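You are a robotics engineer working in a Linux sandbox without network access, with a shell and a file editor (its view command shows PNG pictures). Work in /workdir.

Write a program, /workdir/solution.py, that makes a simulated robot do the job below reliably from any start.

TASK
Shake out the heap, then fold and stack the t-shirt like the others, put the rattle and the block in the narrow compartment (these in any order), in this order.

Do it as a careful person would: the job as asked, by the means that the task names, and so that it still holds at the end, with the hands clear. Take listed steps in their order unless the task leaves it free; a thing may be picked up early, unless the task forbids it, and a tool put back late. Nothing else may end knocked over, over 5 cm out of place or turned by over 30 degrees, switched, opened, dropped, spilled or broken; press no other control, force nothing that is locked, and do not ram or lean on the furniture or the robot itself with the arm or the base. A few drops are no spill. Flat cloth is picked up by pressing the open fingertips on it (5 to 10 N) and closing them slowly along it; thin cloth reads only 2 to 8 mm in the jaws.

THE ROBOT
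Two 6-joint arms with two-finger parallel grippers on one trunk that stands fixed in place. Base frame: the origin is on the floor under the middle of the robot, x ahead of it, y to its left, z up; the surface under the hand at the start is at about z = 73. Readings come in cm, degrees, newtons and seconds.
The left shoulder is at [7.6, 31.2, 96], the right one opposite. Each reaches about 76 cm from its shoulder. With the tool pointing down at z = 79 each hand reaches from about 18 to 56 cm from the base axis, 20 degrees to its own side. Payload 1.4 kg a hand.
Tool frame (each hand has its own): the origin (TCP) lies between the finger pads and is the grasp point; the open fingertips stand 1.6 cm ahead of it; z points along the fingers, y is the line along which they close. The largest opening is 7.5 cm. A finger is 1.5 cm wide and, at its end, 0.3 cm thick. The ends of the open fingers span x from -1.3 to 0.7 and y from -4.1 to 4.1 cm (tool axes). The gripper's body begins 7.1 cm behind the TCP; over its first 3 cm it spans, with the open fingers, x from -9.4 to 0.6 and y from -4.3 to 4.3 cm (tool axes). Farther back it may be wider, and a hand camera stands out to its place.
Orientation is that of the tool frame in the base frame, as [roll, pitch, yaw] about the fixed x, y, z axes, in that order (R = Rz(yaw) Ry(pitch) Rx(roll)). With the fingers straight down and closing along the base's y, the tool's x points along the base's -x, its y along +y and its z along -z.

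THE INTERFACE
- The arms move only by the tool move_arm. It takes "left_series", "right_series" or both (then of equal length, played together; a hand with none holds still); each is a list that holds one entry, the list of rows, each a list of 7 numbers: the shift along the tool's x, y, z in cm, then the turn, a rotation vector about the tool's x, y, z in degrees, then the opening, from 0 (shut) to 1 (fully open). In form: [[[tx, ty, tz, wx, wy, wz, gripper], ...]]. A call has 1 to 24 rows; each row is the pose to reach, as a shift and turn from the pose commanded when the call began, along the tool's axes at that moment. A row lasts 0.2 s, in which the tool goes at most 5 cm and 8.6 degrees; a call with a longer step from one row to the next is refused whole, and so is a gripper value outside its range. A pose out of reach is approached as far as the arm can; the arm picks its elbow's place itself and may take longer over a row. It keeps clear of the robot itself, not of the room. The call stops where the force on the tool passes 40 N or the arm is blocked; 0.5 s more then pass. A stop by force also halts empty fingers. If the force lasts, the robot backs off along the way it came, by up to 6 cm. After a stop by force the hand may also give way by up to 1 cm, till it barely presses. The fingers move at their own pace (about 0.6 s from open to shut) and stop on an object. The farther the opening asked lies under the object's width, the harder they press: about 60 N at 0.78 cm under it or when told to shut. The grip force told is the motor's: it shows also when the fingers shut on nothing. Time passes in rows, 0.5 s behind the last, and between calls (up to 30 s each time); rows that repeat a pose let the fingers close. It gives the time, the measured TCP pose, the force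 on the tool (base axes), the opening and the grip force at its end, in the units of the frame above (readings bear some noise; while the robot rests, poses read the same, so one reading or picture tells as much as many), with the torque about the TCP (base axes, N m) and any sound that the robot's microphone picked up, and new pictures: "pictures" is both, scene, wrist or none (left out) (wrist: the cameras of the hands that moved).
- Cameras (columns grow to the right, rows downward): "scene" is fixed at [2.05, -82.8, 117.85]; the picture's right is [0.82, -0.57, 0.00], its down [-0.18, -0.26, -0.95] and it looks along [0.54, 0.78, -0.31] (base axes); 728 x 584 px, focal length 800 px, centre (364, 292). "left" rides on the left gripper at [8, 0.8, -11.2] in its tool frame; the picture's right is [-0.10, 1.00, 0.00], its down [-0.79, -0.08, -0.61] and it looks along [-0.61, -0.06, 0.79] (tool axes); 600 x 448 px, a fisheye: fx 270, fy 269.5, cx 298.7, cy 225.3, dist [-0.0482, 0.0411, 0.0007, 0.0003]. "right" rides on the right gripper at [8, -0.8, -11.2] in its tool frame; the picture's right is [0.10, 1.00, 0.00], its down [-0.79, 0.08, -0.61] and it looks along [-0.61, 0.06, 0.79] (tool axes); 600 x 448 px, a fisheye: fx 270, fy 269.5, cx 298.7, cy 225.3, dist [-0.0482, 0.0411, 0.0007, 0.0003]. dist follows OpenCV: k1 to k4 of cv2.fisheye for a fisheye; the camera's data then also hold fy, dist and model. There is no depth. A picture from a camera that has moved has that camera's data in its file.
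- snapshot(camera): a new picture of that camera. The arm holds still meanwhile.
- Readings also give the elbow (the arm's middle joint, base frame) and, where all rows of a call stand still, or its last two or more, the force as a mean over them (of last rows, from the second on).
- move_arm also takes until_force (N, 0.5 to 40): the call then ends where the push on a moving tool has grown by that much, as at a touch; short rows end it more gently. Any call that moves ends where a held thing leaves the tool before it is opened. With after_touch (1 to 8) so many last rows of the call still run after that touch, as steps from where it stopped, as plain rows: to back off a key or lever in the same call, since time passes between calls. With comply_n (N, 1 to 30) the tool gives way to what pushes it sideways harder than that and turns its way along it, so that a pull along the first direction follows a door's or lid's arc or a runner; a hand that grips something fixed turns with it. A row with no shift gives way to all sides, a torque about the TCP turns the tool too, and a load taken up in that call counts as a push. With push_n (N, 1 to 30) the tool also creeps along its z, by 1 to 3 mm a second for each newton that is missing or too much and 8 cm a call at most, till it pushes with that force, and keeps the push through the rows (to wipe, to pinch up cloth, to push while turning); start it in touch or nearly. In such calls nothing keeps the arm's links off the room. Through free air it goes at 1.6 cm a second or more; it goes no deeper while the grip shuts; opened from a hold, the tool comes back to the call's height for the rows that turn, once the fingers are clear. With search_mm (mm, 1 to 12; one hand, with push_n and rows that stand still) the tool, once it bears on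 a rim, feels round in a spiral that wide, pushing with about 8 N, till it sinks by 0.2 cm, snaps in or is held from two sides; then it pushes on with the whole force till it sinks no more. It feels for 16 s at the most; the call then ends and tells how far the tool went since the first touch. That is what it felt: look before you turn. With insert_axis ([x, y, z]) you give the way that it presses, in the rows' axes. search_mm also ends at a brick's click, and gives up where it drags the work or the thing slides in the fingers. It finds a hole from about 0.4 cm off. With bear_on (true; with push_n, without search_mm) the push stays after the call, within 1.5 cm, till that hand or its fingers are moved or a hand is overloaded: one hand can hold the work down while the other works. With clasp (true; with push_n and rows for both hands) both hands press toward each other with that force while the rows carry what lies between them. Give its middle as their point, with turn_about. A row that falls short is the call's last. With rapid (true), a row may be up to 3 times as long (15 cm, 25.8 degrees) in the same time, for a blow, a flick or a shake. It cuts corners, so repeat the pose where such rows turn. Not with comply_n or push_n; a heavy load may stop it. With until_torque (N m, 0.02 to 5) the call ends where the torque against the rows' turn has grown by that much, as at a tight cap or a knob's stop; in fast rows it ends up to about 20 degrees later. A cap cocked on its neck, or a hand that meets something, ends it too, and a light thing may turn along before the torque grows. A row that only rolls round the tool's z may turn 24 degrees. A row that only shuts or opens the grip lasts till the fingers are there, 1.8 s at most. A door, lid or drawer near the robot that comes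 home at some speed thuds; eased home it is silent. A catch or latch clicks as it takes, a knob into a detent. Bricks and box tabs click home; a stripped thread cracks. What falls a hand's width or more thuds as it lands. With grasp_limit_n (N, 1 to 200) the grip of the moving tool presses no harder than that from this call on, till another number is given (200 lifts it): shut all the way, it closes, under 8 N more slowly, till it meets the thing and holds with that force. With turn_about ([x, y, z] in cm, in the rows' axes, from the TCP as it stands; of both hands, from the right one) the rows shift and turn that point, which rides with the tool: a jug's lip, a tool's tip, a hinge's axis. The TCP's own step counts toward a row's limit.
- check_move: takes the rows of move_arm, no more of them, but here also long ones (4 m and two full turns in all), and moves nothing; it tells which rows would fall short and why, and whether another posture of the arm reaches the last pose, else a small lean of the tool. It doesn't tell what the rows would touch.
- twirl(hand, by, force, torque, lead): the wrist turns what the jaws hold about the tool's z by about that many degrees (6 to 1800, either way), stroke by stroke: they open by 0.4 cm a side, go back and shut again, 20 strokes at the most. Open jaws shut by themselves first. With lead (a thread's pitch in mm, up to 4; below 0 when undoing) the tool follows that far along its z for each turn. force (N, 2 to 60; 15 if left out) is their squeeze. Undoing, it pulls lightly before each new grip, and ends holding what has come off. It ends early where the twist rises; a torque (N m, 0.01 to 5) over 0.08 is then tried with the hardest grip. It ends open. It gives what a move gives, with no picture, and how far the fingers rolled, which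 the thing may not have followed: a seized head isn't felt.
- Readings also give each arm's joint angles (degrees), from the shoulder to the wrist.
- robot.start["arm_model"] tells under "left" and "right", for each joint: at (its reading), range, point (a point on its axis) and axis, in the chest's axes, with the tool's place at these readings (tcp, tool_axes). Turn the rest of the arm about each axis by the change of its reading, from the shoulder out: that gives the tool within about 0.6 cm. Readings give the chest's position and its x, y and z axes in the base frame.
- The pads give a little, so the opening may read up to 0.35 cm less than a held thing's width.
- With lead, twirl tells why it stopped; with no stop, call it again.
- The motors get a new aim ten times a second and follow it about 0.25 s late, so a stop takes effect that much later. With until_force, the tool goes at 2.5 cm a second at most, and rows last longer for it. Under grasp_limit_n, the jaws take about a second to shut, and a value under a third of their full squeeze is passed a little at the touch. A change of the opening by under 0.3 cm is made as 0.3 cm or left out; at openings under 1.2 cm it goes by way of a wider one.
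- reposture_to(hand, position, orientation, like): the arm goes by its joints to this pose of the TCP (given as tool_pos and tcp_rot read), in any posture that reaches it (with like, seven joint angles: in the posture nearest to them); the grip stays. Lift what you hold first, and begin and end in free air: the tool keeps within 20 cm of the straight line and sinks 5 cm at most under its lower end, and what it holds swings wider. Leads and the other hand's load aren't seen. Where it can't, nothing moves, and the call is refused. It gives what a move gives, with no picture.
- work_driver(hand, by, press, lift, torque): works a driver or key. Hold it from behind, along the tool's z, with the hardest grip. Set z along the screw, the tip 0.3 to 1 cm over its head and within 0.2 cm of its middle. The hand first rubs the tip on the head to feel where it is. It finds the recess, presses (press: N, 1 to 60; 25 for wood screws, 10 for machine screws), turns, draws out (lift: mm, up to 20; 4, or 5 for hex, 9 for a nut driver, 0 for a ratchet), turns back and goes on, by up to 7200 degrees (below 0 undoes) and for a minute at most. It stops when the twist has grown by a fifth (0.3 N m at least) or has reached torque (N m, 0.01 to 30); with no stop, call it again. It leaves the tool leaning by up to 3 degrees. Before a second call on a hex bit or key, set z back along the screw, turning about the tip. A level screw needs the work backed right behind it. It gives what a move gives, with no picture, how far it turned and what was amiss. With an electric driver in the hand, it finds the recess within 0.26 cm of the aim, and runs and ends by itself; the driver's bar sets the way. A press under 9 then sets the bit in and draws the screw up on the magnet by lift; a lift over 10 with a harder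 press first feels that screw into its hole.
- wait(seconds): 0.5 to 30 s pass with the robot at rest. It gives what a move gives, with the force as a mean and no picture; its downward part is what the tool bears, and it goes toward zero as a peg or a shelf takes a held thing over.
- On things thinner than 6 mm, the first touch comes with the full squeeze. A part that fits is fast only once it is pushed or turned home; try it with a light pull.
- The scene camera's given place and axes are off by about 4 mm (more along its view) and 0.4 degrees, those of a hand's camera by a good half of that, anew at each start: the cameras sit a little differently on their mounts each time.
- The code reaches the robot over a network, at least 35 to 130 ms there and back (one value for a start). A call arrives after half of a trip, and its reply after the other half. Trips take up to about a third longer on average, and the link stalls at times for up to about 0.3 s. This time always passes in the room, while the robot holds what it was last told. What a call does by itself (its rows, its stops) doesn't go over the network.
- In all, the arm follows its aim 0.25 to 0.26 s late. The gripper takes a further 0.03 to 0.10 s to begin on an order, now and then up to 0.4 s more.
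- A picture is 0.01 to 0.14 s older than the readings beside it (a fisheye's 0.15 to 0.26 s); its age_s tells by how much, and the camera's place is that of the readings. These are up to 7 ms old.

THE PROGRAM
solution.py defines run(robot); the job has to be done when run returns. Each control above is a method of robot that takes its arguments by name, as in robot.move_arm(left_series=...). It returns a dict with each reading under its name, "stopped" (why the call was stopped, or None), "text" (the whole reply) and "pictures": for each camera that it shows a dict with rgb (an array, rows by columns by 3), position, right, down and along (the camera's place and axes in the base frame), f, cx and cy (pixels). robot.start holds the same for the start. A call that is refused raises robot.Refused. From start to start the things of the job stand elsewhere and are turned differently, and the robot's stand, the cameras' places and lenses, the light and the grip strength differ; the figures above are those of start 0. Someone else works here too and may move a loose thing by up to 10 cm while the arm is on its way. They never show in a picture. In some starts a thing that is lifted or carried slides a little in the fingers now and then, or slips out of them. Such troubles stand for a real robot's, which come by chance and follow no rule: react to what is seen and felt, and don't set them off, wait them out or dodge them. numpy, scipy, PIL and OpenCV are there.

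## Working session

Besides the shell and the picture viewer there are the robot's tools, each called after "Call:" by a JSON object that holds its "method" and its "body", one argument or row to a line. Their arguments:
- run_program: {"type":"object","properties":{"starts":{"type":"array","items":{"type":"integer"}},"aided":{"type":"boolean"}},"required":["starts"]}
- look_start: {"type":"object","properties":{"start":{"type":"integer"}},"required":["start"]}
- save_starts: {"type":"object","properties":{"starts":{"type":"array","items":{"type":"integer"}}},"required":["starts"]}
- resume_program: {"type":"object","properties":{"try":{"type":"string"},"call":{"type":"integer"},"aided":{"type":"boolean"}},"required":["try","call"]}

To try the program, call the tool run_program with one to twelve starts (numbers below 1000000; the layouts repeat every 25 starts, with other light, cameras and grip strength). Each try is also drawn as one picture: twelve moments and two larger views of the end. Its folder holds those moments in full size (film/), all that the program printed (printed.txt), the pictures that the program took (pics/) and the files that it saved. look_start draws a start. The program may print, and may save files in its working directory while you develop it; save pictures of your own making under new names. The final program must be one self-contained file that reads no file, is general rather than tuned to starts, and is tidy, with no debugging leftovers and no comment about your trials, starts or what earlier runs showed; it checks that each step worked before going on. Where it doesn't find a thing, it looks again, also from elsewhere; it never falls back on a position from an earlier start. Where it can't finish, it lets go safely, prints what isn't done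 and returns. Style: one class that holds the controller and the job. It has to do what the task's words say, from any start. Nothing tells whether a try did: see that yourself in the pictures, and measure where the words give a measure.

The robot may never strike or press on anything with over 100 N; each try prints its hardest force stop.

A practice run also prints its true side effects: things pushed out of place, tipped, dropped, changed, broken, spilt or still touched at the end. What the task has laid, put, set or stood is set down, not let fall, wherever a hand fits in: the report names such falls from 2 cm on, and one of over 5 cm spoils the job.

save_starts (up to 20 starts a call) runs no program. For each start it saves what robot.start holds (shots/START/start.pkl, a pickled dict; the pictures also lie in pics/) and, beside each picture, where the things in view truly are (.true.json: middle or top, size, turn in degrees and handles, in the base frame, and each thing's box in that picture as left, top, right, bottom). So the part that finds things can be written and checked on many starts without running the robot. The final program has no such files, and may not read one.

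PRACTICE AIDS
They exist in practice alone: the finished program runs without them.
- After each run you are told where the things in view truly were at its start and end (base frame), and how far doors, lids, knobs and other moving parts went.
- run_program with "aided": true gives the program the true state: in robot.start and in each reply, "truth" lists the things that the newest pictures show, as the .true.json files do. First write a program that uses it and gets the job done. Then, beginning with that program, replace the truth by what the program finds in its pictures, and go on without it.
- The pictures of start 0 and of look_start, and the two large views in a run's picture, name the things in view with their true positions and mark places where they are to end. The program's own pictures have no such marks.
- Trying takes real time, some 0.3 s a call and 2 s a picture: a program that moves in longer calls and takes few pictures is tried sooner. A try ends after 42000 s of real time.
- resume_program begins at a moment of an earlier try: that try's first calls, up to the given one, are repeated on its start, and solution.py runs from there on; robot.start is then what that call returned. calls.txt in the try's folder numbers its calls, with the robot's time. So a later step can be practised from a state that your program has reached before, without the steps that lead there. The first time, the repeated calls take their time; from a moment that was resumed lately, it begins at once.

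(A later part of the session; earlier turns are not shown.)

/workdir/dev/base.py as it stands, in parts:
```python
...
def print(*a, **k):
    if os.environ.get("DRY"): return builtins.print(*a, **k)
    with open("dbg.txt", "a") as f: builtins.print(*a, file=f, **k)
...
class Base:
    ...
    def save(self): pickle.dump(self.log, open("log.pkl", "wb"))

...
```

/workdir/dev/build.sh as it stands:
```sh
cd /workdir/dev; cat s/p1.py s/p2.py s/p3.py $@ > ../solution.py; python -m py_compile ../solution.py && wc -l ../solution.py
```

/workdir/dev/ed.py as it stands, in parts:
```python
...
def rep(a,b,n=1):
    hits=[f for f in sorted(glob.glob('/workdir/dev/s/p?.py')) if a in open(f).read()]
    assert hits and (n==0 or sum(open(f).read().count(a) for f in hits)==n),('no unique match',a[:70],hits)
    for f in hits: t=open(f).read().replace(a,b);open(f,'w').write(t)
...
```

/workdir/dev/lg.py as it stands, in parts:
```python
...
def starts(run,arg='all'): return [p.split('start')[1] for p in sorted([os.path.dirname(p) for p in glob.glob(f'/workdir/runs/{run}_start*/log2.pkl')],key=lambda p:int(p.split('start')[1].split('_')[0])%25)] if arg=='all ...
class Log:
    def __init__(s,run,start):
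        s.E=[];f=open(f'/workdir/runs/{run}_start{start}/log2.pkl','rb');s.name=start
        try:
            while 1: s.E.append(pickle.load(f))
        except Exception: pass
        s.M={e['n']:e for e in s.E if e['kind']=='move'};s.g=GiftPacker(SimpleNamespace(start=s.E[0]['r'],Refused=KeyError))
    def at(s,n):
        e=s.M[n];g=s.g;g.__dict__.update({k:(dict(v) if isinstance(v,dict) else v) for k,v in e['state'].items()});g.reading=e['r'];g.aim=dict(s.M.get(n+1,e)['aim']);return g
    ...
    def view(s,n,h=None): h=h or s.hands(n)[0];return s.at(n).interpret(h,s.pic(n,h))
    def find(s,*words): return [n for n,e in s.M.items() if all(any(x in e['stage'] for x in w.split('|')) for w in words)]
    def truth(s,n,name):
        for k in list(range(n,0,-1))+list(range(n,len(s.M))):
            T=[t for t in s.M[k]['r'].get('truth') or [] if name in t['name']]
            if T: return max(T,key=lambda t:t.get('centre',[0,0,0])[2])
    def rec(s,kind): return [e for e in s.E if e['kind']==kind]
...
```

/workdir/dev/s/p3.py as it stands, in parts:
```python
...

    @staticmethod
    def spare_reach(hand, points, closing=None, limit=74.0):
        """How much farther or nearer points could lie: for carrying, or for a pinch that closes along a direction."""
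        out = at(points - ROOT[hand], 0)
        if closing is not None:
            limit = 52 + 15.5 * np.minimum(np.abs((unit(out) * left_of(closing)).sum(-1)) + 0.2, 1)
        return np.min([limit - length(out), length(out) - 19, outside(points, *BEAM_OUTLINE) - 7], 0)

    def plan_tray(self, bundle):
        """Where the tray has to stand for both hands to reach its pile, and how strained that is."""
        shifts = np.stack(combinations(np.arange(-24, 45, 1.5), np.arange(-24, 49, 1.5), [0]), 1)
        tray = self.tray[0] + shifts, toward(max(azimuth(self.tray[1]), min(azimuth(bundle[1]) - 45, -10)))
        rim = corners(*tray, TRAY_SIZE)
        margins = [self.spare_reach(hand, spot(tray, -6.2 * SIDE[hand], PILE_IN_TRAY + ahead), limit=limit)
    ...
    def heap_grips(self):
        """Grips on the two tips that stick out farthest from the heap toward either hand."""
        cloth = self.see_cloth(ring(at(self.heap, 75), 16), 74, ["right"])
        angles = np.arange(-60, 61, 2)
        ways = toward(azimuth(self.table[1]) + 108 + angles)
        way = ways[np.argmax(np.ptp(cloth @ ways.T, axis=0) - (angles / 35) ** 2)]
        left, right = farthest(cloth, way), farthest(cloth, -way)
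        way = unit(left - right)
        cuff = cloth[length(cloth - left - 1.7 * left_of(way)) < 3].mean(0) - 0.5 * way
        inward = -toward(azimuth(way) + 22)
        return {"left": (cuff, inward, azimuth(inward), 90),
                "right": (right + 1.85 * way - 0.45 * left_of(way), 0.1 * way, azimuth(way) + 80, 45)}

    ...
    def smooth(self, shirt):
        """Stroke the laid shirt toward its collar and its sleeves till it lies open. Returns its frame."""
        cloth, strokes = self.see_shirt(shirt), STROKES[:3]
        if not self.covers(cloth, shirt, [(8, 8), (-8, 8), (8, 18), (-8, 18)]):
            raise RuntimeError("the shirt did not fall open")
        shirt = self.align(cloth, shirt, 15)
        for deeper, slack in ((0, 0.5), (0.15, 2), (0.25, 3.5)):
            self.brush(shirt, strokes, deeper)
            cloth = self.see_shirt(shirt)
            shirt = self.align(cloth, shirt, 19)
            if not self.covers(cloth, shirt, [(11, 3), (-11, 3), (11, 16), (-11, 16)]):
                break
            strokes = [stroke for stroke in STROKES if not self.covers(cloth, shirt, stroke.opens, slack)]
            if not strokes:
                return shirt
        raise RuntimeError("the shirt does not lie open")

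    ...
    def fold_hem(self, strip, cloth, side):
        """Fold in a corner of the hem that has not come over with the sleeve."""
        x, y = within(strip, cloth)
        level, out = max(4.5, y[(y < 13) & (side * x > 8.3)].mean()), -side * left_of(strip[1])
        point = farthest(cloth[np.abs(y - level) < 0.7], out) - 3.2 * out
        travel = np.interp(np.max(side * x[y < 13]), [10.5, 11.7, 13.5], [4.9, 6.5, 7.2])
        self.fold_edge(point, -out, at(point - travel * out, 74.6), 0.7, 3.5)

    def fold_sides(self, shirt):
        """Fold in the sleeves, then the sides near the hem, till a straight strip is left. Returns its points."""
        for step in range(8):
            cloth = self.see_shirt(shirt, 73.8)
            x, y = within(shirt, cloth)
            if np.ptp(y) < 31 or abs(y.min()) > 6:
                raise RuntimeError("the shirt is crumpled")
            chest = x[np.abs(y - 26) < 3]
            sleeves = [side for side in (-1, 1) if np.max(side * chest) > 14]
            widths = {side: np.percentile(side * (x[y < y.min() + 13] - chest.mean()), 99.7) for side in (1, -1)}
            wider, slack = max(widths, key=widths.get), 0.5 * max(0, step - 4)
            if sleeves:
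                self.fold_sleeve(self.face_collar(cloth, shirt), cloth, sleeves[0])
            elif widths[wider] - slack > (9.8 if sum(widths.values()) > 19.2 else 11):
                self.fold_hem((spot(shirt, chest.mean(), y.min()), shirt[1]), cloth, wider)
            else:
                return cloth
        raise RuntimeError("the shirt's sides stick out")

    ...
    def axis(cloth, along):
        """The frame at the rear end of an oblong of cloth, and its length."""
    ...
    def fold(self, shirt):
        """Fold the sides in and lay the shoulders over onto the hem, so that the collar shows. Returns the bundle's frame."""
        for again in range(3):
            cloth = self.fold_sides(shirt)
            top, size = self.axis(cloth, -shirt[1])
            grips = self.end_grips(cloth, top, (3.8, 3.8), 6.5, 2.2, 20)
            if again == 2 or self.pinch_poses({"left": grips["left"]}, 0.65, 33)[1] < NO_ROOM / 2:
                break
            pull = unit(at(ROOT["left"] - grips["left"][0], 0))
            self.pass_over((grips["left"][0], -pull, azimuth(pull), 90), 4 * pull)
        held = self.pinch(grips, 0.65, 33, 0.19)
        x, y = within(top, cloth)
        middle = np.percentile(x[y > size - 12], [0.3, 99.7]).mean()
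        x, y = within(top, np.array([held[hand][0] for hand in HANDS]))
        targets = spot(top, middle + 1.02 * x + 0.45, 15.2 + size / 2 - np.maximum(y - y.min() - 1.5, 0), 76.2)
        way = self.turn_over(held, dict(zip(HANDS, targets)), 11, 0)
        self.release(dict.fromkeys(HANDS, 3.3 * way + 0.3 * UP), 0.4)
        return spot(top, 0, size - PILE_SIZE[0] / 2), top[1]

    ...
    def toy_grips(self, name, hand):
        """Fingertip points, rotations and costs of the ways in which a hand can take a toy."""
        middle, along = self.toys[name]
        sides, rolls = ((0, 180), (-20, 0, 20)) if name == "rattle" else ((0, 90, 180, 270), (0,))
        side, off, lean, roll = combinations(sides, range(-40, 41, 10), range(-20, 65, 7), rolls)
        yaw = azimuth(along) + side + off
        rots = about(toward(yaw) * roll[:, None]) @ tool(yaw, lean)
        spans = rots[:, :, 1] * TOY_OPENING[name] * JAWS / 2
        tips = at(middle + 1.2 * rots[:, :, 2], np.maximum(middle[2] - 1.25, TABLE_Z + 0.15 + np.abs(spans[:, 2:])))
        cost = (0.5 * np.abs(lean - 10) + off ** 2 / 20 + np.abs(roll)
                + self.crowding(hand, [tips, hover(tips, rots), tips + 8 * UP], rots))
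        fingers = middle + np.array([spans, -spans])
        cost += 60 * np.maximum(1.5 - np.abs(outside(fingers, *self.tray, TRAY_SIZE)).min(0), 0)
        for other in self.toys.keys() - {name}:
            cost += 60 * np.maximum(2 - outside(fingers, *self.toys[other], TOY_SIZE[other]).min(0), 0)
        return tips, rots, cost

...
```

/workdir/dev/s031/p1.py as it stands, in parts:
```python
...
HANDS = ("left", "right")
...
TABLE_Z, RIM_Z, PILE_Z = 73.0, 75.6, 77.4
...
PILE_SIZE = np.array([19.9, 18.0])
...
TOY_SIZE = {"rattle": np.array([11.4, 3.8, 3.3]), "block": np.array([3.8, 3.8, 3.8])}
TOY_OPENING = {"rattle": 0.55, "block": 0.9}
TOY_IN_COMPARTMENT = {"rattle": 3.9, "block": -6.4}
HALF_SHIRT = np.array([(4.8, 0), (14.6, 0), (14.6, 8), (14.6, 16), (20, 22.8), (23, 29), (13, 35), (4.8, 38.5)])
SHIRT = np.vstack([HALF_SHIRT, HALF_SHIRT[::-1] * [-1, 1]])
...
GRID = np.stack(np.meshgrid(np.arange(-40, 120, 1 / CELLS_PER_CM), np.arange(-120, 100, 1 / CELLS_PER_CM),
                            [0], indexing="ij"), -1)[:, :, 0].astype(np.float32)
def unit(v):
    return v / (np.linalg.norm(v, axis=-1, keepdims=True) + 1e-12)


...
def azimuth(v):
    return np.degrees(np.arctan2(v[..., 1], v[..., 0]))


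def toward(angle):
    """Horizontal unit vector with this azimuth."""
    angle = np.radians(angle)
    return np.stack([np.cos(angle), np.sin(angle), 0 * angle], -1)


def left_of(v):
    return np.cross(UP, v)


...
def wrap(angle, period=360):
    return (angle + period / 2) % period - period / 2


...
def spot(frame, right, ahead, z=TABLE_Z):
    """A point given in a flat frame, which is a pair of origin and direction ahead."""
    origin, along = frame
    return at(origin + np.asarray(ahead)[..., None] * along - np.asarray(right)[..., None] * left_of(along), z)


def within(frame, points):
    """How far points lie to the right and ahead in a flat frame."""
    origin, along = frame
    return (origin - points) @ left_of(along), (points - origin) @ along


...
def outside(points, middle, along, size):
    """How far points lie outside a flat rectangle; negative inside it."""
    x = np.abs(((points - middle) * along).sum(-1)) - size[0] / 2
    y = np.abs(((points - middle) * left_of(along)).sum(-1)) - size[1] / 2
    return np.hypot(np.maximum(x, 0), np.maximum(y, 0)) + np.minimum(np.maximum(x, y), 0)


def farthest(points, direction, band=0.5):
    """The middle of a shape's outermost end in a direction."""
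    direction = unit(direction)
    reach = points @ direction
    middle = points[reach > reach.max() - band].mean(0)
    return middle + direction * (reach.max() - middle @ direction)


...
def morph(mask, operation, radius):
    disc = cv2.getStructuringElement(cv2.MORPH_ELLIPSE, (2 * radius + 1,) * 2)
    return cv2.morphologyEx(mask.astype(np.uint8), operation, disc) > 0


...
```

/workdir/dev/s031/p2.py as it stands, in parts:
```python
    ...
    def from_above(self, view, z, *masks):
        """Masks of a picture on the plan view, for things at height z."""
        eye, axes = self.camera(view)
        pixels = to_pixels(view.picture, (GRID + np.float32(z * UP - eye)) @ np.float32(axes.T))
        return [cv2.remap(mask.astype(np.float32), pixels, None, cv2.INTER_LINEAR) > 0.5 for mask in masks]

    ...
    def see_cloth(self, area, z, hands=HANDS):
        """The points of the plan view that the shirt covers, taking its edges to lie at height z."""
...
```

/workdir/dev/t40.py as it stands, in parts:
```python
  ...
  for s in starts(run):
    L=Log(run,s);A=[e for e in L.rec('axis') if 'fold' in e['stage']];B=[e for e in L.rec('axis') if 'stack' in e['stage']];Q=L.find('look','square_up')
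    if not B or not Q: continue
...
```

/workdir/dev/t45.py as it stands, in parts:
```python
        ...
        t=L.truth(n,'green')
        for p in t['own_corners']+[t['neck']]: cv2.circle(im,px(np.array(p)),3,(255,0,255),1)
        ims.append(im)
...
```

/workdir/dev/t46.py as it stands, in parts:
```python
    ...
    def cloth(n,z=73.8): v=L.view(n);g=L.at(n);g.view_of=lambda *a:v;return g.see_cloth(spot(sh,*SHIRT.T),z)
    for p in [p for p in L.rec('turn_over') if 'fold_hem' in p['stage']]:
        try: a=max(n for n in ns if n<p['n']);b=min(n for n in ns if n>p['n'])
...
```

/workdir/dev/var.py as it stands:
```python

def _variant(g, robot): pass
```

```bash
cd /workdir/dev; python t41.py 030,031 | cut -c1-170
```

```text
031:127 rl neck [-0.  -1.4 -1.2] est [ 0.2 -1.2] grips [-22.   27.1][21.7 26.9] y29-neck [-7.5  9.6] y20 [-8.6  8.2] y5 [-10.7   9.3]
031:123 ll neck [-0.8 -1.4 -1.2] est [-1. -1.] grips [-21.2  27.3][19.6 25.6] y29-neck [-8.9 10.8] y20 [-9.5 10. ] y5 [-14.1  11.5]
031:110 rr neck [-0.4 -1.6 -1.4] est [-1. -2.] grips [-20.5  27.5][20.5 26.2] y29-neck [-7.9  9. ] y20 [-8.6  8.5] y5 [-10.5  10.4]
030:114 rl neck [-0.5 -1.4 -0.9] est [-0.5 -1.5] grips [-21.   26.9][22.1 26.4] y29-neck [-7.7  9.2] y20 [-8.   8.4] y5 [-10.3   9.6]
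030:111 rl neck [-0.4 -1.4 -0.8] est [-0.5 -1.5] grips [-21.7  27.6][22.3 27.1] y29-neck [-7.6  9.4] y20 [-7.3  8.4] y5 [-13.6   9.2]
030:105 rl neck [-0.4 -0.6 -0. ] est [-0.5 -0.5] grips [-20.9  27.2][20.8 25.9] y29-neck [-8.3  9.1] y20 [-7.8  8.8] y5 [-13.    9.4]
031:133 rr neck [-1.1 -2.3 -1.7] est [-1.  -2.2] grips [-20.2  27.9][22.1 26.7] y29-neck [-8.4  8.9] y20 [-9.4  7.5] y5 [-10.7   8.7]
030:107 rl neck [-1.  -1.8 -1.1] est [-1. -2.] grips [-21.4  27.1][22.1 26.9] y29-neck [-6.9  8.8] y20 [-7.   7.8] y5 [-12.7   8.6]
031:124 rl neck [-0.5 -2.1 -1.4] est [-0.2 -1.7] grips [-21.9  27.5][21.8 26.6] y29-neck [-6.4 10. ] y20 [-6.7  8.8] y5 [-10.9  10. ]
031:120 rr neck [-1.4 -2.8 -2. ] est [-1.  -2.5] grips [-20.9  27.5][21.8 26.7] y29-neck [-7.3  9.3] y20 [-8.4  7.9] y5 [-14.2   9.9]
031:108 rr neck [-0.8 -1.6 -0.9] est [-1.  -1.7] grips [-20.3  26.1][21.8 26.3] y29-neck [-9.2  8.3] y20 [-9.8  7.5] y5 [-11.9   8.9]
031:121 rl neck [-0.7 -1.1 -0.3] est [-1.  -1.2] grips [-20.5  27.1][22.5 26.7] y29-neck [-8.4  8.2] y20 [-8.1  7.9] y5 [-11.4   9.2]
030:103 rl neck [-1.2 -1.7 -0.9] est [-0.5 -1.2] grips [-21.2  27. ][21.8 26.7] y29-neck [-7.4  9. ] y20 [-7.1  8.3] y5 [-14.    9.7]
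031:126 ll neck [-1.7 -1.5 -0.7] est [-1. -2.] grips [-18.3  27.1][21.8 26.4] y29-neck [-9.5  8.3] y20 [-8.8  7.5] y5 [-13.7  13.1]
030:117 rl neck [-0.5 -1.6 -0.7] est [-0.2 -1.2] grips [-20.8  26.6][22.2 26.3] y29-neck [-6.7  9.9] y20 [-7.1  8.7] y5 [-11.8  10.2]
030:115 rr neck [-1.1 -2.4 -1.5] est [-1.  -2.2] grips [-20.6  27.8][22.2 27.1] y29-neck [-7.8  8.7] y20 [-8.5  7.8] y5 [-11.   9.]
031:144 rr neck [-1.5 -1.9 -0.8] est [-1.2 -1.5] grips [-19.1  26.4][21.5 27. ] y29-neck [-8.7  9.3] y20 [-9.2  8.7] y5 [-14.9   9.9]
030:112 rl neck [-1.1 -2.  -0.9] est [-0.7 -1.5] grips [-21.4  27.2][21.6 26.5] y29-neck [-6.4  8.9] y20 [-7.2  8.6] y5 [-13.2   9.3]
031:116 rl neck [1.3 0.8 1.9] est [1.  0.5] grips [-21.2  27.2][21.7 26.1] y29-neck [-8.6  7.2] y20 [-7.1  8.7] y5 [-7.6  9.6]
030:100 rl neck [ 0.3 -0.2  0.9] est [-0.5 -1. ] grips [-21.1  27.3][21.8 26.6] y29-neck [-9.  7.] y20 [-8.   7.8] y5 [-13.4  13.4]
031:113 rr neck [-2.  -2.2 -0.7] est [-1.5 -1.7] grips [-20.6  27.7][20.4 26.8] y29-neck [-7.9  9.1] y20 [-8.2  8.1] y5 [-8.3  9.1]
030:118 rl neck [-0.4 -1.   0.5] est [-0.5 -0.7] grips [-21.5  27.2][21.8 26.9] y29-neck [-7.9  8.1] y20 [-7.4  8.1] y5 [-12.5  12.5]
030:104 rr neck [-0.6 -1.6  0.2] est [-0.2 -1.2] grips [-21.1  27.6][18.8 26.7] y29-neck [-8.5  8.8] y20 [-8.3  8. ] y5 [-9.9  8.1]
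[ -0.7  -1.5  -0.7  -0.7  -1.4 -20.8  27.2  21.5  26.6  -7.9   8.9  -8.1   8.3 -11.9   9.9]
[0.7 0.7 0.9 0.5 0.6 0.8 0.4 0.9 0.4 0.8 0.8 0.9 0.6 1.9 1.4]
```

```bash
cd /workdir/dev; for d in s022 s023 s024 s025 s026 s027 s028 s029 s030; do echo -n "$d: "; grep -A9 "def fold_sleeve" $d/p3.py | grep -E "crease|fold_edge" | tr -s ' ' | tr '\n' ' ' | cut -c1-260; echo; done; ls ../runs | cut -d_ -f1 | uniq -c | tr '\n' ' '; for r in 026 027 028 029; do echo $r; python t41.py $r 2>&1| tail -2; done
```

```text
s022:  self.fold_edge(point, -out, spot(shirt, 18.3 * side - 1.3 - x, y + 1, 75.5 + 0.3 * side), 0.5, 0.7 * (abs(x) - 8)) 

s023: 
s024:  crease, slant, z = (8.2, 1.5, 75.8) if side > 0 else (-9.15, 2.3, 75.2)  self.fold_edge(point, -out, spot(shirt, 2 * crease - x, y + slant, z), 0.5, 0.7 * (abs(x) - 8)) 

s025:  crease, slant, z = (8.2, 1.5, 75.8) if side > 0 else (-9.15, 2.3, 75.2)  self.fold_edge(point, -out, spot(shirt, 2 * crease - x, y + slant, z), 0.5, 0.7 * (abs(x) - 8)) 

s026:  crease, slant, z = (9.05, 1.5, 75.8) if side > 0 else (-8.85, 2.3, 75.2)  self.fold_edge(point, -out, spot(shirt, 2 * crease - x, y + slant, z), 0.5, 0.7 * (abs(x) - 8)) 

s027:  crease, slant, z = (9.05, 1.5, 75.8) if side > 0 else (-8.85, 2.3, 75.2)  self.fold_edge(point, -out, spot(shirt, 2 * crease - x, y + slant, z), 0.5, 0.7 * (abs(x) - 8)) 

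s028:  crease, slant, z = (9.05, 1.5, 75.8) if side > 0 else (-8.85, 2.3, 75.2)  self.fold_edge(point, -out, spot(shirt, 2 * crease - x, y + slant, z), 0.5, 0.7 * (abs(x) - 8)) 

s029:  crease, slant, z = (9.05, 1.5, 75.8) if side > 0 else (-8.85, 2.3, 75.2)  self.fold_edge(point, -out, spot(shirt, 2 * crease - x, y + slant, z), 0.5, 0.7 * (abs(x) - 8)) 

s030:  crease, slant, z = (9.3, 1.5, 75.8) if side > 0 else (-8.6, 2.3, 75.2)  self.fold_edge(point, -out, spot(shirt, 2 * crease - x, y + slant, z), 0.5, 0.7 * (abs(x) - 8)) 

      1 003       1 004       1 005       2 006       8 007       8 008      12 009       8 010      12 011      12 012      12 013      12 014      12 015      12 016      12 017      12 018      12 019      12 020      12 021      12 022      12 023      12 024      12 025      12 026      12 027      12 028      12 029      12 030      12 031 026
[ -1.   -1.5  -0.7  -0.8  -1.3 -20.9  27.2  21.   26.4  -8.2   8.9  -8.6   8.  -12.3  11.9]
[0.5 0.6 0.7 0.8 1.1 0.6 0.5 1.6 0.2 0.9 1.4 0.8 1.1 2.1 1.6]
027
[ -0.3  -1.2  -0.1  -0.3  -1.1 -21.4  26.9  21.5  26.3  -8.    8.2  -7.9   7.9 -13.2  10.4]
[0.7 0.7 0.8 0.5 0.6 0.5 0.6 0.7 0.5 0.5 0.5 0.5 0.2 1.5 1.9]
028
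[ -0.5  -1.2  -0.2  -0.7  -1.2 -20.9  27.1  21.5  26.5  -8.3   8.3  -8.1   7.9 -12.1   9.1]
[0.4 0.5 0.6 0.3 0.5 0.5 0.3 0.8 0.4 0.5 0.7 0.6 0.6 1.8 1. ]
029
[ -0.7  -1.4  -0.4  -0.8  -1.5 -20.9  27.   21.6  26.6  -8.6   8.   -8.6   7.6 -11.5  10. ]
[0.4 0.5 0.5 0.3 0.4 0.5 0.6 0.7 0.2 0.8 0.4 0.9 0.4 1.4 1.8]
```

```bash
cd /workdir/dev; cat > t47.py <<'EOF'
"""half fold: the shift that would mirror the strip about its mid-line, the one that came about, and the widening"""
from lg import *
R=[]
for run in sys.argv[1].split(','):
  for s in starts(run):
    L=Log(run,s);A=[e for e in L.rec('axis') if 'fold' in e['stage']];B=[e for e in L.rec('axis') if 'stack' in e['stage']];Q=L.find('look','square_up')
    if not B or not Q: continue
    top,size=A[-1]['out'];T=[e for e in L.rec('turn_over')][-1];held,tg=T['args'][:2];a,b=A[-1]['n'],B[0]['n']
    def cloth(n,z): v=L.view(n);g=L.at(n);g.view_of=lambda *a:v;return g.see_cloth(spot(top,*SHIRT.T),z)
    cmd=np.mean([within(top,tg[h])[0]-within(top,held[h][0])[0] for h in HANDS])
    nk=lambda n:within(top,np.array(L.truth(n,'green')['neck']))[0]
    hm=lambda n:within(top,np.array(L.truth(n,'green')['own_corners'][:2]))[0]
    x,y=within(top,cloth(a,73.8));lv=np.arange(7,size-6);E=np.array([np.percentile(x[np.abs(y-l)<.5],[0,100]) for l in lv]);sl=np.polyfit(lv,E.mean(1),1)[0];w=np.ptp(E,axis=1)
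    d=hm(b)-hm(a);drift=d[np.abs(d).argmin()]
    f=B[0]['out'][0];c=cloth(b,74.5);bw=min(np.ptp(np.percentile(c@toward(azimuth(f[1])+90+k),[.1,99.9])) for k in range(-8,9))
    R.append([sl*33,cmd,nk(b)-nk(a),drift,nk(b)-nk(a)-drift-sl*36,w[:10].mean(),w[-8:].mean(),bw,bw-w[:10].mean(),float(run),int(s),np.abs(d).max()])
R=np.array(R);np.save('/tmp/t47.npy',R)
print('ideal cmd neck drift miss chest hem bundle wider run start flip')
for r in R[R[:,4].argsort()]: print(r)
EOF
python t47.py 028,029,030,031
```

```text
ideal cmd neck drift miss chest hem bundle wider run start flip
[ 1.8  0.7 -0.3 -0.  -2.2 16.5 16.5 17.7  1.2 28.  78.   0.7]
[  1.2   0.7  -0.1   0.4  -1.9  15.7  16.1  17.5   1.8  29.  322.    1.1]
[  1.4   1.   -0.1   0.2  -1.9  16.4  16.7  17.1   0.7  30.  117.    0.9]
[ 2.1  0.7  0.5 -0.1 -1.7 16.1 17.4 18.3  2.1 28.  62.   0.3]
[ 1.2  0.7 -0.2  0.1 -1.6 14.9 16.1 17.7  2.8 29.  87.   0.8]
[ 1.4  0.7 -0.2 -0.2 -1.6 16.2 15.7 16.6  0.4 28.  79.   2.3]
[  1.3   1.   -0.1   0.1  -1.6  16.   14.6  16.8   0.9  30.  115.    0.4]
[  1.8   1.    0.6   0.   -1.3  16.1  17.8  19.    2.9  30.  103.    0.2]
[ 0.7  0.7 -0.1  0.4 -1.3 16.2 17.8 19.7  3.4 29.  86.   1.4]
[  1.2   1.    0.4   0.   -1.   15.4  15.8  17.6   2.2  30.  107.    0.2]
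[  1.5   0.7   0.5  -0.2  -0.9  16.3  15.6  17.    0.8  28.  322.    0.9]
[ 0.9  0.7  0.2  0.1 -0.9 17.1 18.2 18.3  1.2 28.  99.   0.3]
[ 0.8  0.7  0.3  0.3 -0.8 15.4 15.4 16.9  1.5 29.  82.   0.9]
[  0.5   0.3   0.4   0.6  -0.7  16.7  14.   17.4   0.7  31.  133.    0.6]
[  1.1   1.    0.7  -0.   -0.4  17.   16.4  18.2   1.2  30.  105.    0.3]
[  3.7   1.5   1.9  -1.7  -0.3  19.4  18.9  21.    1.6  31.  123.    6.3]
[  2.2   1.5   1.9  -0.1  -0.3  16.1  16.4  19.7   3.6  31.  124.    0.4]
[  1.3   1.    0.9  -0.4  -0.2  16.8  16.5  18.9   2.   30.  111.    0.9]
[  0.3   0.9   0.4   0.3  -0.2  16.2  14.4  17.4   1.2  31.  121.    0.5]
[  1.2   0.9   1.1  -0.1  -0.2  16.6  17.1  19.4   2.9  31.  113.    0.7]
[  1.3   0.7   1.2  -0.   -0.2  16.6  15.   17.8   1.1  31.  110.    0.2]
[ -0.    0.4  -0.8  -0.6  -0.2  17.6  16.   18.7   1.1  31.  126.    2.4]
[-0.2  0.7 -0.2  0.2 -0.2 16.3 14.  17.1  0.8 29.  83.   1.1]
[  0.8   1.    0.9   0.2  -0.2  17.   17.5  18.1   1.1  30.  104.    0.3]
[  0.6   1.    0.8   0.2  -0.   16.7  15.3  18.9   2.2  30.  114.    0.7]
[ 1.   0.7  1.  -0.2  0.1 16.1 16.1 16.9  0.8 28.  80.   0.4]
[  0.9   0.8   1.   -0.1   0.1  15.7  17.   17.7   2.1  31.  116.    0.3]
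[ 0.2  0.7  0.5  0.   0.2 16.8 17.5 18.2  1.4 29.  93.   0.3]
[ 0.2  0.7  0.4 -0.   0.3 17.1 15.5 17.9  0.8 29.  92.   0.5]
[ 0.8  0.7  0.3 -0.8  0.3 15.7 14.9 16.3  0.7 28.  67.   0.8]
[  0.2   1.    0.7   0.1   0.4  16.2  16.7  17.5   1.4  30.  118.    0.2]
[  0.7   0.9   1.2   0.1   0.4  16.8  15.4  17.2   0.4  31.  127.    0.7]
[  0.8   1.1   0.6  -0.8   0.5  16.7  15.   17.2   0.5  31.  108.    0.8]
[ 0.5  0.7  0.6 -0.4  0.5 17.2 15.5 18.3  1.  28.  61.   1.4]
[  0.2   0.7   0.6  -0.2   0.6  16.1  15.3  17.5   1.5  28.  177.    1.7]
[-0.   0.7  0.8  0.2  0.7 17.  18.4 18.9  1.9 29.  75.   0.5]
[  1.    1.    1.9  -0.    0.9  15.6  16.6  17.7   2.1  30.  112.    0.1]
[ 0.1  0.7  0.3 -0.6  0.9 16.  17.8 17.7  1.8 29.  91.   0.7]
[  1.6   1.6   1.8  -1.    1.   16.3  16.4  17.8   1.5  31.  120.    3.1]
[  0.7   1.    2.    0.3   1.   16.1  16.   17.    0.9  30.  100.    1. ]
[-0.2  0.7  0.5 -0.6  1.3 17.1 14.4 18.2  1.1 29.  62.   1. ]
[ 2.3  0.7  2.7 -1.7  1.9 16.8 16.1 19.2  2.4 29.  90.   2.1]
[-0.4  0.7  1.7 -0.   2.2 16.  16.1 16.8  0.8 28.  75.   1.1]
[  1.6   1.5   2.9  -2.8   3.9  17.7  17.5  20.9   3.2  31.  144.    3.9]
[-0.5  0.7  1.5 -1.8  4.  17.3 13.7 17.  -0.2 29.  85.   1.9]
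```

```bash
cd /workdir/dev; cat ed.py; cat > e16.py <<'EOF'
from ed import *
rep('''TOY_OPENING = {"rattle": 0.55, "block": 0.9}
''','''TOY_OPENING = {"rattle": 0.55, "block": 0.9}
TOY_GRIP_Z = {"rattle": 73.4, "block": 74.0}
''')
rep("np.maximum(middle[2] - 1.25, TABLE_Z + 0.15 + np.abs(spans[:, 2:]))","np.maximum(TOY_GRIP_Z[name], TABLE_Z + 0.15 + np.abs(spans[:, 2:]))")
rep("(9.3, 1.5, 75.8) if side > 0 else (-8.6, 2.3, 75.2)","(8.8, 2.8, 75.8) if side > 0 else (-8.6, 2.3, 75.2)")
rep("right + 1.85 * way","right + 1.75 * way")
rep('''        level, out = max(4.5, y[(y < 13) & (side * x > 8.3)].mean()), -side * left_of(strip[1])
        point = farthest(cloth[np.abs(y - level) < 0.7], out) - 3.2 * out
        travel = np.interp(np.max(side * x[y < 13]), [10.5, 11.7, 13.5], [4.9, 6.5, 7.2])
''','''        edge, out = np.max(side * x[y < 13]), -side * left_of(strip[1])
        level = max(4.5, y[(y < 13) & (side * x > min(8.3, edge - 1.5))].mean())
        point = farthest(cloth[np.abs(y - level) < 0.7], out) - 3.2 * out
        travel = np.interp(edge, [9, 10.5, 11.7, 13.5], [4, 4.9, 6.3, 7.2])
''')
rep('''            wider, slack = max(widths, key=widths.get), 0.5 * max(0, step - 4)
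''','''            wider, slack = max(widths, key=widths.get), 0.8 * max(0, step - 3)
''')
rep("elif widths[wider] - slack > (9.8 if sum(widths.values()) > 19.2 else 11):","elif max(widths[wider] - 10.5, sum(widths.values()) - 17.3) > slack:")
rep('''    @staticmethod
    def align(cloth, shirt, body):
        """The shirt's frame, corrected by its hem and by the first cm of its sides."""
        for _ in range(2):
            x, y = within(shirt, cloth)
            hem = np.percentile(y[np.abs(x - np.median(x)) < 8], 0.7)
            levels = [level for level in range(3, body) if np.any(np.abs(y - hem - level) < 0.5)]
            middles = [np.percentile(x[np.abs(y - hem - level) < 0.5], [0, 100]).mean() for level in levels]
            slope = np.clip(np.polyfit(levels, middles, 1)[0], -0.12, 0.12)
            offset = np.median(middles - slope * np.array(levels))
            shirt = spot(shirt, offset, hem, 0), unit(shirt[1] - left_of(shirt[1]) * slope)
        return shirt
''','''    @staticmethod
    def align(cloth, frame, levels):
        """A frame moved to the cloth's rear end, and midway between its sides as they run at these levels."""
        for _ in range(2):
            x, y = within(frame, cloth)
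            rear = np.percentile(y[np.abs(x - np.median(x)) < 8], 0.7)
            levels = [level for level in levels if np.any(np.abs(y - rear - level) < 0.5)]
            middles = [np.percentile(x[np.abs(y - rear - level) < 0.5], [0, 100]).mean() for level in levels]
            slope = np.clip(np.polyfit(levels, middles, 1)[0], -0.12, 0.12)
            offset = np.median(middles - slope * np.array(levels))
            frame = spot(frame, offset, rear, 0), unit(frame[1] - left_of(frame[1]) * slope)
        return frame
''')
rep("self.align(cloth, shirt, 15)","self.align(cloth, shirt, range(3, 15))")
rep("self.align(cloth, shirt, 19)","self.align(cloth, shirt, range(3, 19))")
rep('''            top, size = self.axis(cloth, -shirt[1])
''','''            top = self.align(cloth, (shirt[0], -shirt[1]), range(7, 33))
''')
rep('''        x, y = within(top, cloth)
        middle = np.percentile(x[y > size - 12], [0.3, 99.7]).mean()
        x, y = within(top, np.array([held[hand][0] for hand in HANDS]))
        targets = spot(top, middle + 1.02 * x + 0.45, 15.2 + size / 2 - np.maximum(y - y.min() - 1.5, 0), 76.2)
''','''        size = within(top, cloth)[1].max()
        x, y = within(top, np.array([held[hand][0] for hand in HANDS]))
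        targets = spot(top, 1.02 * x + 0.2, 15 + size / 2 - np.maximum(y - y.min() - 1.5, 0), 76.2)
''')
EOF
python e16.py; grep -n "def axis" -A10 s/p3.py | head -12; cat > t48.py <<'EOF'
from lg import *
D=[]
for s in starts('031'):
    L=Log('031',s);A=[e for e in L.rec('axis') if 'fold' in e['stage']][-1];top,size=A['out'];sh=L.rec('align')[-1]['out'];v=L.view(A['n']);g=L.at(A['n']);g.view_of=lambda *a:v;c=g.see_cloth(spot(top,*SHIRT.T),73.8)
    t=g.align(c,(sh[0],-sh[1]),range(7,33));print(s,np.array([*within(top,t[0]),wrap(azimuth(t[1])-azimuth(top[1])),size,within(t,c)[1].max()]))
EOF
python t48.py
```

```text
import glob
def rep(a,b,n=1):
    hits=[f for f in sorted(glob.glob('/workdir/dev/s/p?.py')) if a in open(f).read()]
    assert hits and (n==0 or sum(open(f).read().count(a) for f in hits)==n),('no unique match',a[:70],hits)
    for f in hits: t=open(f).read().replace(a,b);open(f,'w').write(t)
def fn(name,new):
    import re
    for f in sorted(glob.glob('/workdir/dev/s/p?.py')):
        L=open(f).read().split('\n')
        for i,l in enumerate(L):
            m=re.match(r'( *)def %s\('%name,l)
            if m:
                j=i+1
                while j<len(L) and (not L[j].strip() or L[j].startswith(m[1]+' ')): j+=1
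                while not L[j-1].strip(): j-=1
                if '@staticmethod' in L[i-1]: i-=1
                open(f,'w').write('\n'.join(L[:i]+(new.strip('\n').split('\n') if new else [])+L[j+(not new):]));return
    raise Exception('no fn '+name)
333:    def axis(cloth, along):
334-        """The frame at the rear end of an oblong of cloth, and its length."""
335-        for _ in range(2):
336-            y = cloth @ along
337-            rear, front = cloth[y < y.min() + 7.5].mean(0), cloth[y > y.max() - 7.5].mean(0)
338-            along = unit(front - rear)
339-        y = (cloth - rear) @ along
340-        return (rear + along * y.min(), along), np.ptp(y)
341-
342-    @staticmethod
343-    def end_grips(cloth, frame, insets, level, margin, toe):
126 [-0.1  0.9 -0.1 38.8 37.9]
127 [-0.1  1.2 -1.2 40.3 39. ]
108 [-0.3  1.4 -1.4 41.2 39.7]
133 [-0.7  0.9 -1.2 38.2 37.3]
110 [-1.2  1.2 -2.6 38.1 36.8]
113 [-0.6  1.1 -2.1 39.7 38.4]
116 [-0.2  1.3 -1.3 39.9 38.4]
144 [-0.5  1.4 -2.8 41.3 39.7]
120 [-0.4  1.3 -2.7 40.2 38.7]
121 [ 0.4  1.  -0.3 40.3 39.2]
123 [-2.6  2.  -7.1 41.7 39. ]
124 [-1.1  1.7 -3.6 41.6 39.6]
```

```bash
cd /workdir/dev; cat > e17.py <<'EOF'
from ed import *
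rep("15 + size / 2 - np.maximum","14.6 + size / 2 - np.maximum")
rep("(3.8, 3.8), 6.5, 2.2, 20)","(3.8, 3.8), 5.3, 2.2, 20)")
EOF
python e17.py; cat > t48.py <<'EOF'
from lg import *
D=[]
for run in ('029','030','031'):
  for s in starts(run):
    L=Log(run,s);B=[e for e in L.rec('axis') if 'stack' in e['stage']];Q=L.find('look','square_up')
    if not B or not Q: continue
    B=B[-1];f,size=B['out'];v=L.view(B['n']);g=L.at(B['n']);g.view_of=lambda *a:v;c=g.see_cloth(spot(f,*SHIRT.T),74.5)
    bundle,pile=L.rec('stack')[-1]['args'];t=g.align(c,bundle,range(2,15))
    x,y=within(f,c);xs=np.arange(-6,6.1);re=np.degrees(np.polyfit(xs,[y[np.abs(x-k)<.5].min() for k in xs],1)[0])
    v=L.view(Q[0]);g=L.at(Q[0]);c2=GRID[morph(g.from_above(v,78.6,v.cloth)[0]&(outside(GRID,*pile,PILE_SIZE)<8),cv2.MORPH_OPEN,1)].astype(float)
    u=g.align(c2,(pile[0],pile[1]),range(3,16));x,y=within(pile,c2)
    D.append([wrap(azimuth(t[1])-azimuth(f[1])),re,wrap(azimuth(u[1])-azimuth(pile[1])),within(f,t[0])[1],size])
D=np.array(D);print(D.mean(0),D.std(0));print(np.corrcoef(D.T).round(2).tolist()[:3])
EOF
python t48.py; sed -n '/def stack(self/,/self.stacked = True/p' s/p3.py | head -12
```

```text
[-0.6 -2.3 -0.8  0.4 20.3] [3.1 4.  4.8 0.2 1. ]
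[[1.0, 0.71, -0.39, -0.38, -0.25], [0.71, 1.0, -0.29, -0.38, -0.27], [-0.39, -0.29, 1.0, 0.12, 0.1]]
    def stack(self, bundle, pile):
        """Lift the bundle by the corners of its fold and lay it on the pile, collar first."""
        cloth = self.see_bundle(bundle, 74.5)
        fold, size = self.axis(cloth, bundle[1])
        if abs(size - PILE_SIZE[0]) > 6 or outside(cloth, *self.tray, TRAY_SIZE).min() < -2:
            raise RuntimeError("no folded shirt lies beside the tray")
        held = self.pinch(self.end_grips(cloth, fold, (4.4, 4.7), 3.5, 2.5, 0), 0.9, 33, 0.5)
        hang, across = 15.5, left_of(pile[1])
        sides = {hand: within(fold, self.measured(hand))[0] for hand in HANDS}
        swivel = wrap(azimuth(pile[1]) - azimuth(fold[1]))
        lift = [{hand: (tip + fold[1] * hang * ahead + rise * UP, rot) for hand, (tip, rot) in held.items()}
                for ahead, rise in ((0.07, 0.42 * hang), (0.34, 0.82 * hang), (0.8, hang), (0.5, hang + 9.5))]
```

```bash
cd /workdir/dev; python - <<'EOF'
t=open('lg.py').read()
t=t.replace("        s.M={e['n']","        for e in s.E:\n            if e['kind']=='align' and 'fold' in e['stage']: e.update(kind='axis',out=(e['out'],38.8))\n        s.M={e['n']",1)
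open('lg.py','w').write(t)
EOF
bash build.sh wrap.py var.py; timeout 500 python dry2.py "[8,3,23]" 2>&1 | tail -8 | cut -c1-200; mkdir -p s032; cp s/*.py s032/
```

```text
1658 ../solution.py
8 a 215 T 422+19 toys 4 fold=5/10,g4.7 stack=0/5,g5.4 lay=6:48/0:17 
3 a 180 T 426+19 toys 5 fold=0/0,g7.8 stack=0/0,g7.5 lay=0:33/11:25 
23 a 170 T 408+19 toys 5 fold=4/0,g6.9 stack=0/0,g7.9 lay=0:34/0:34 
```

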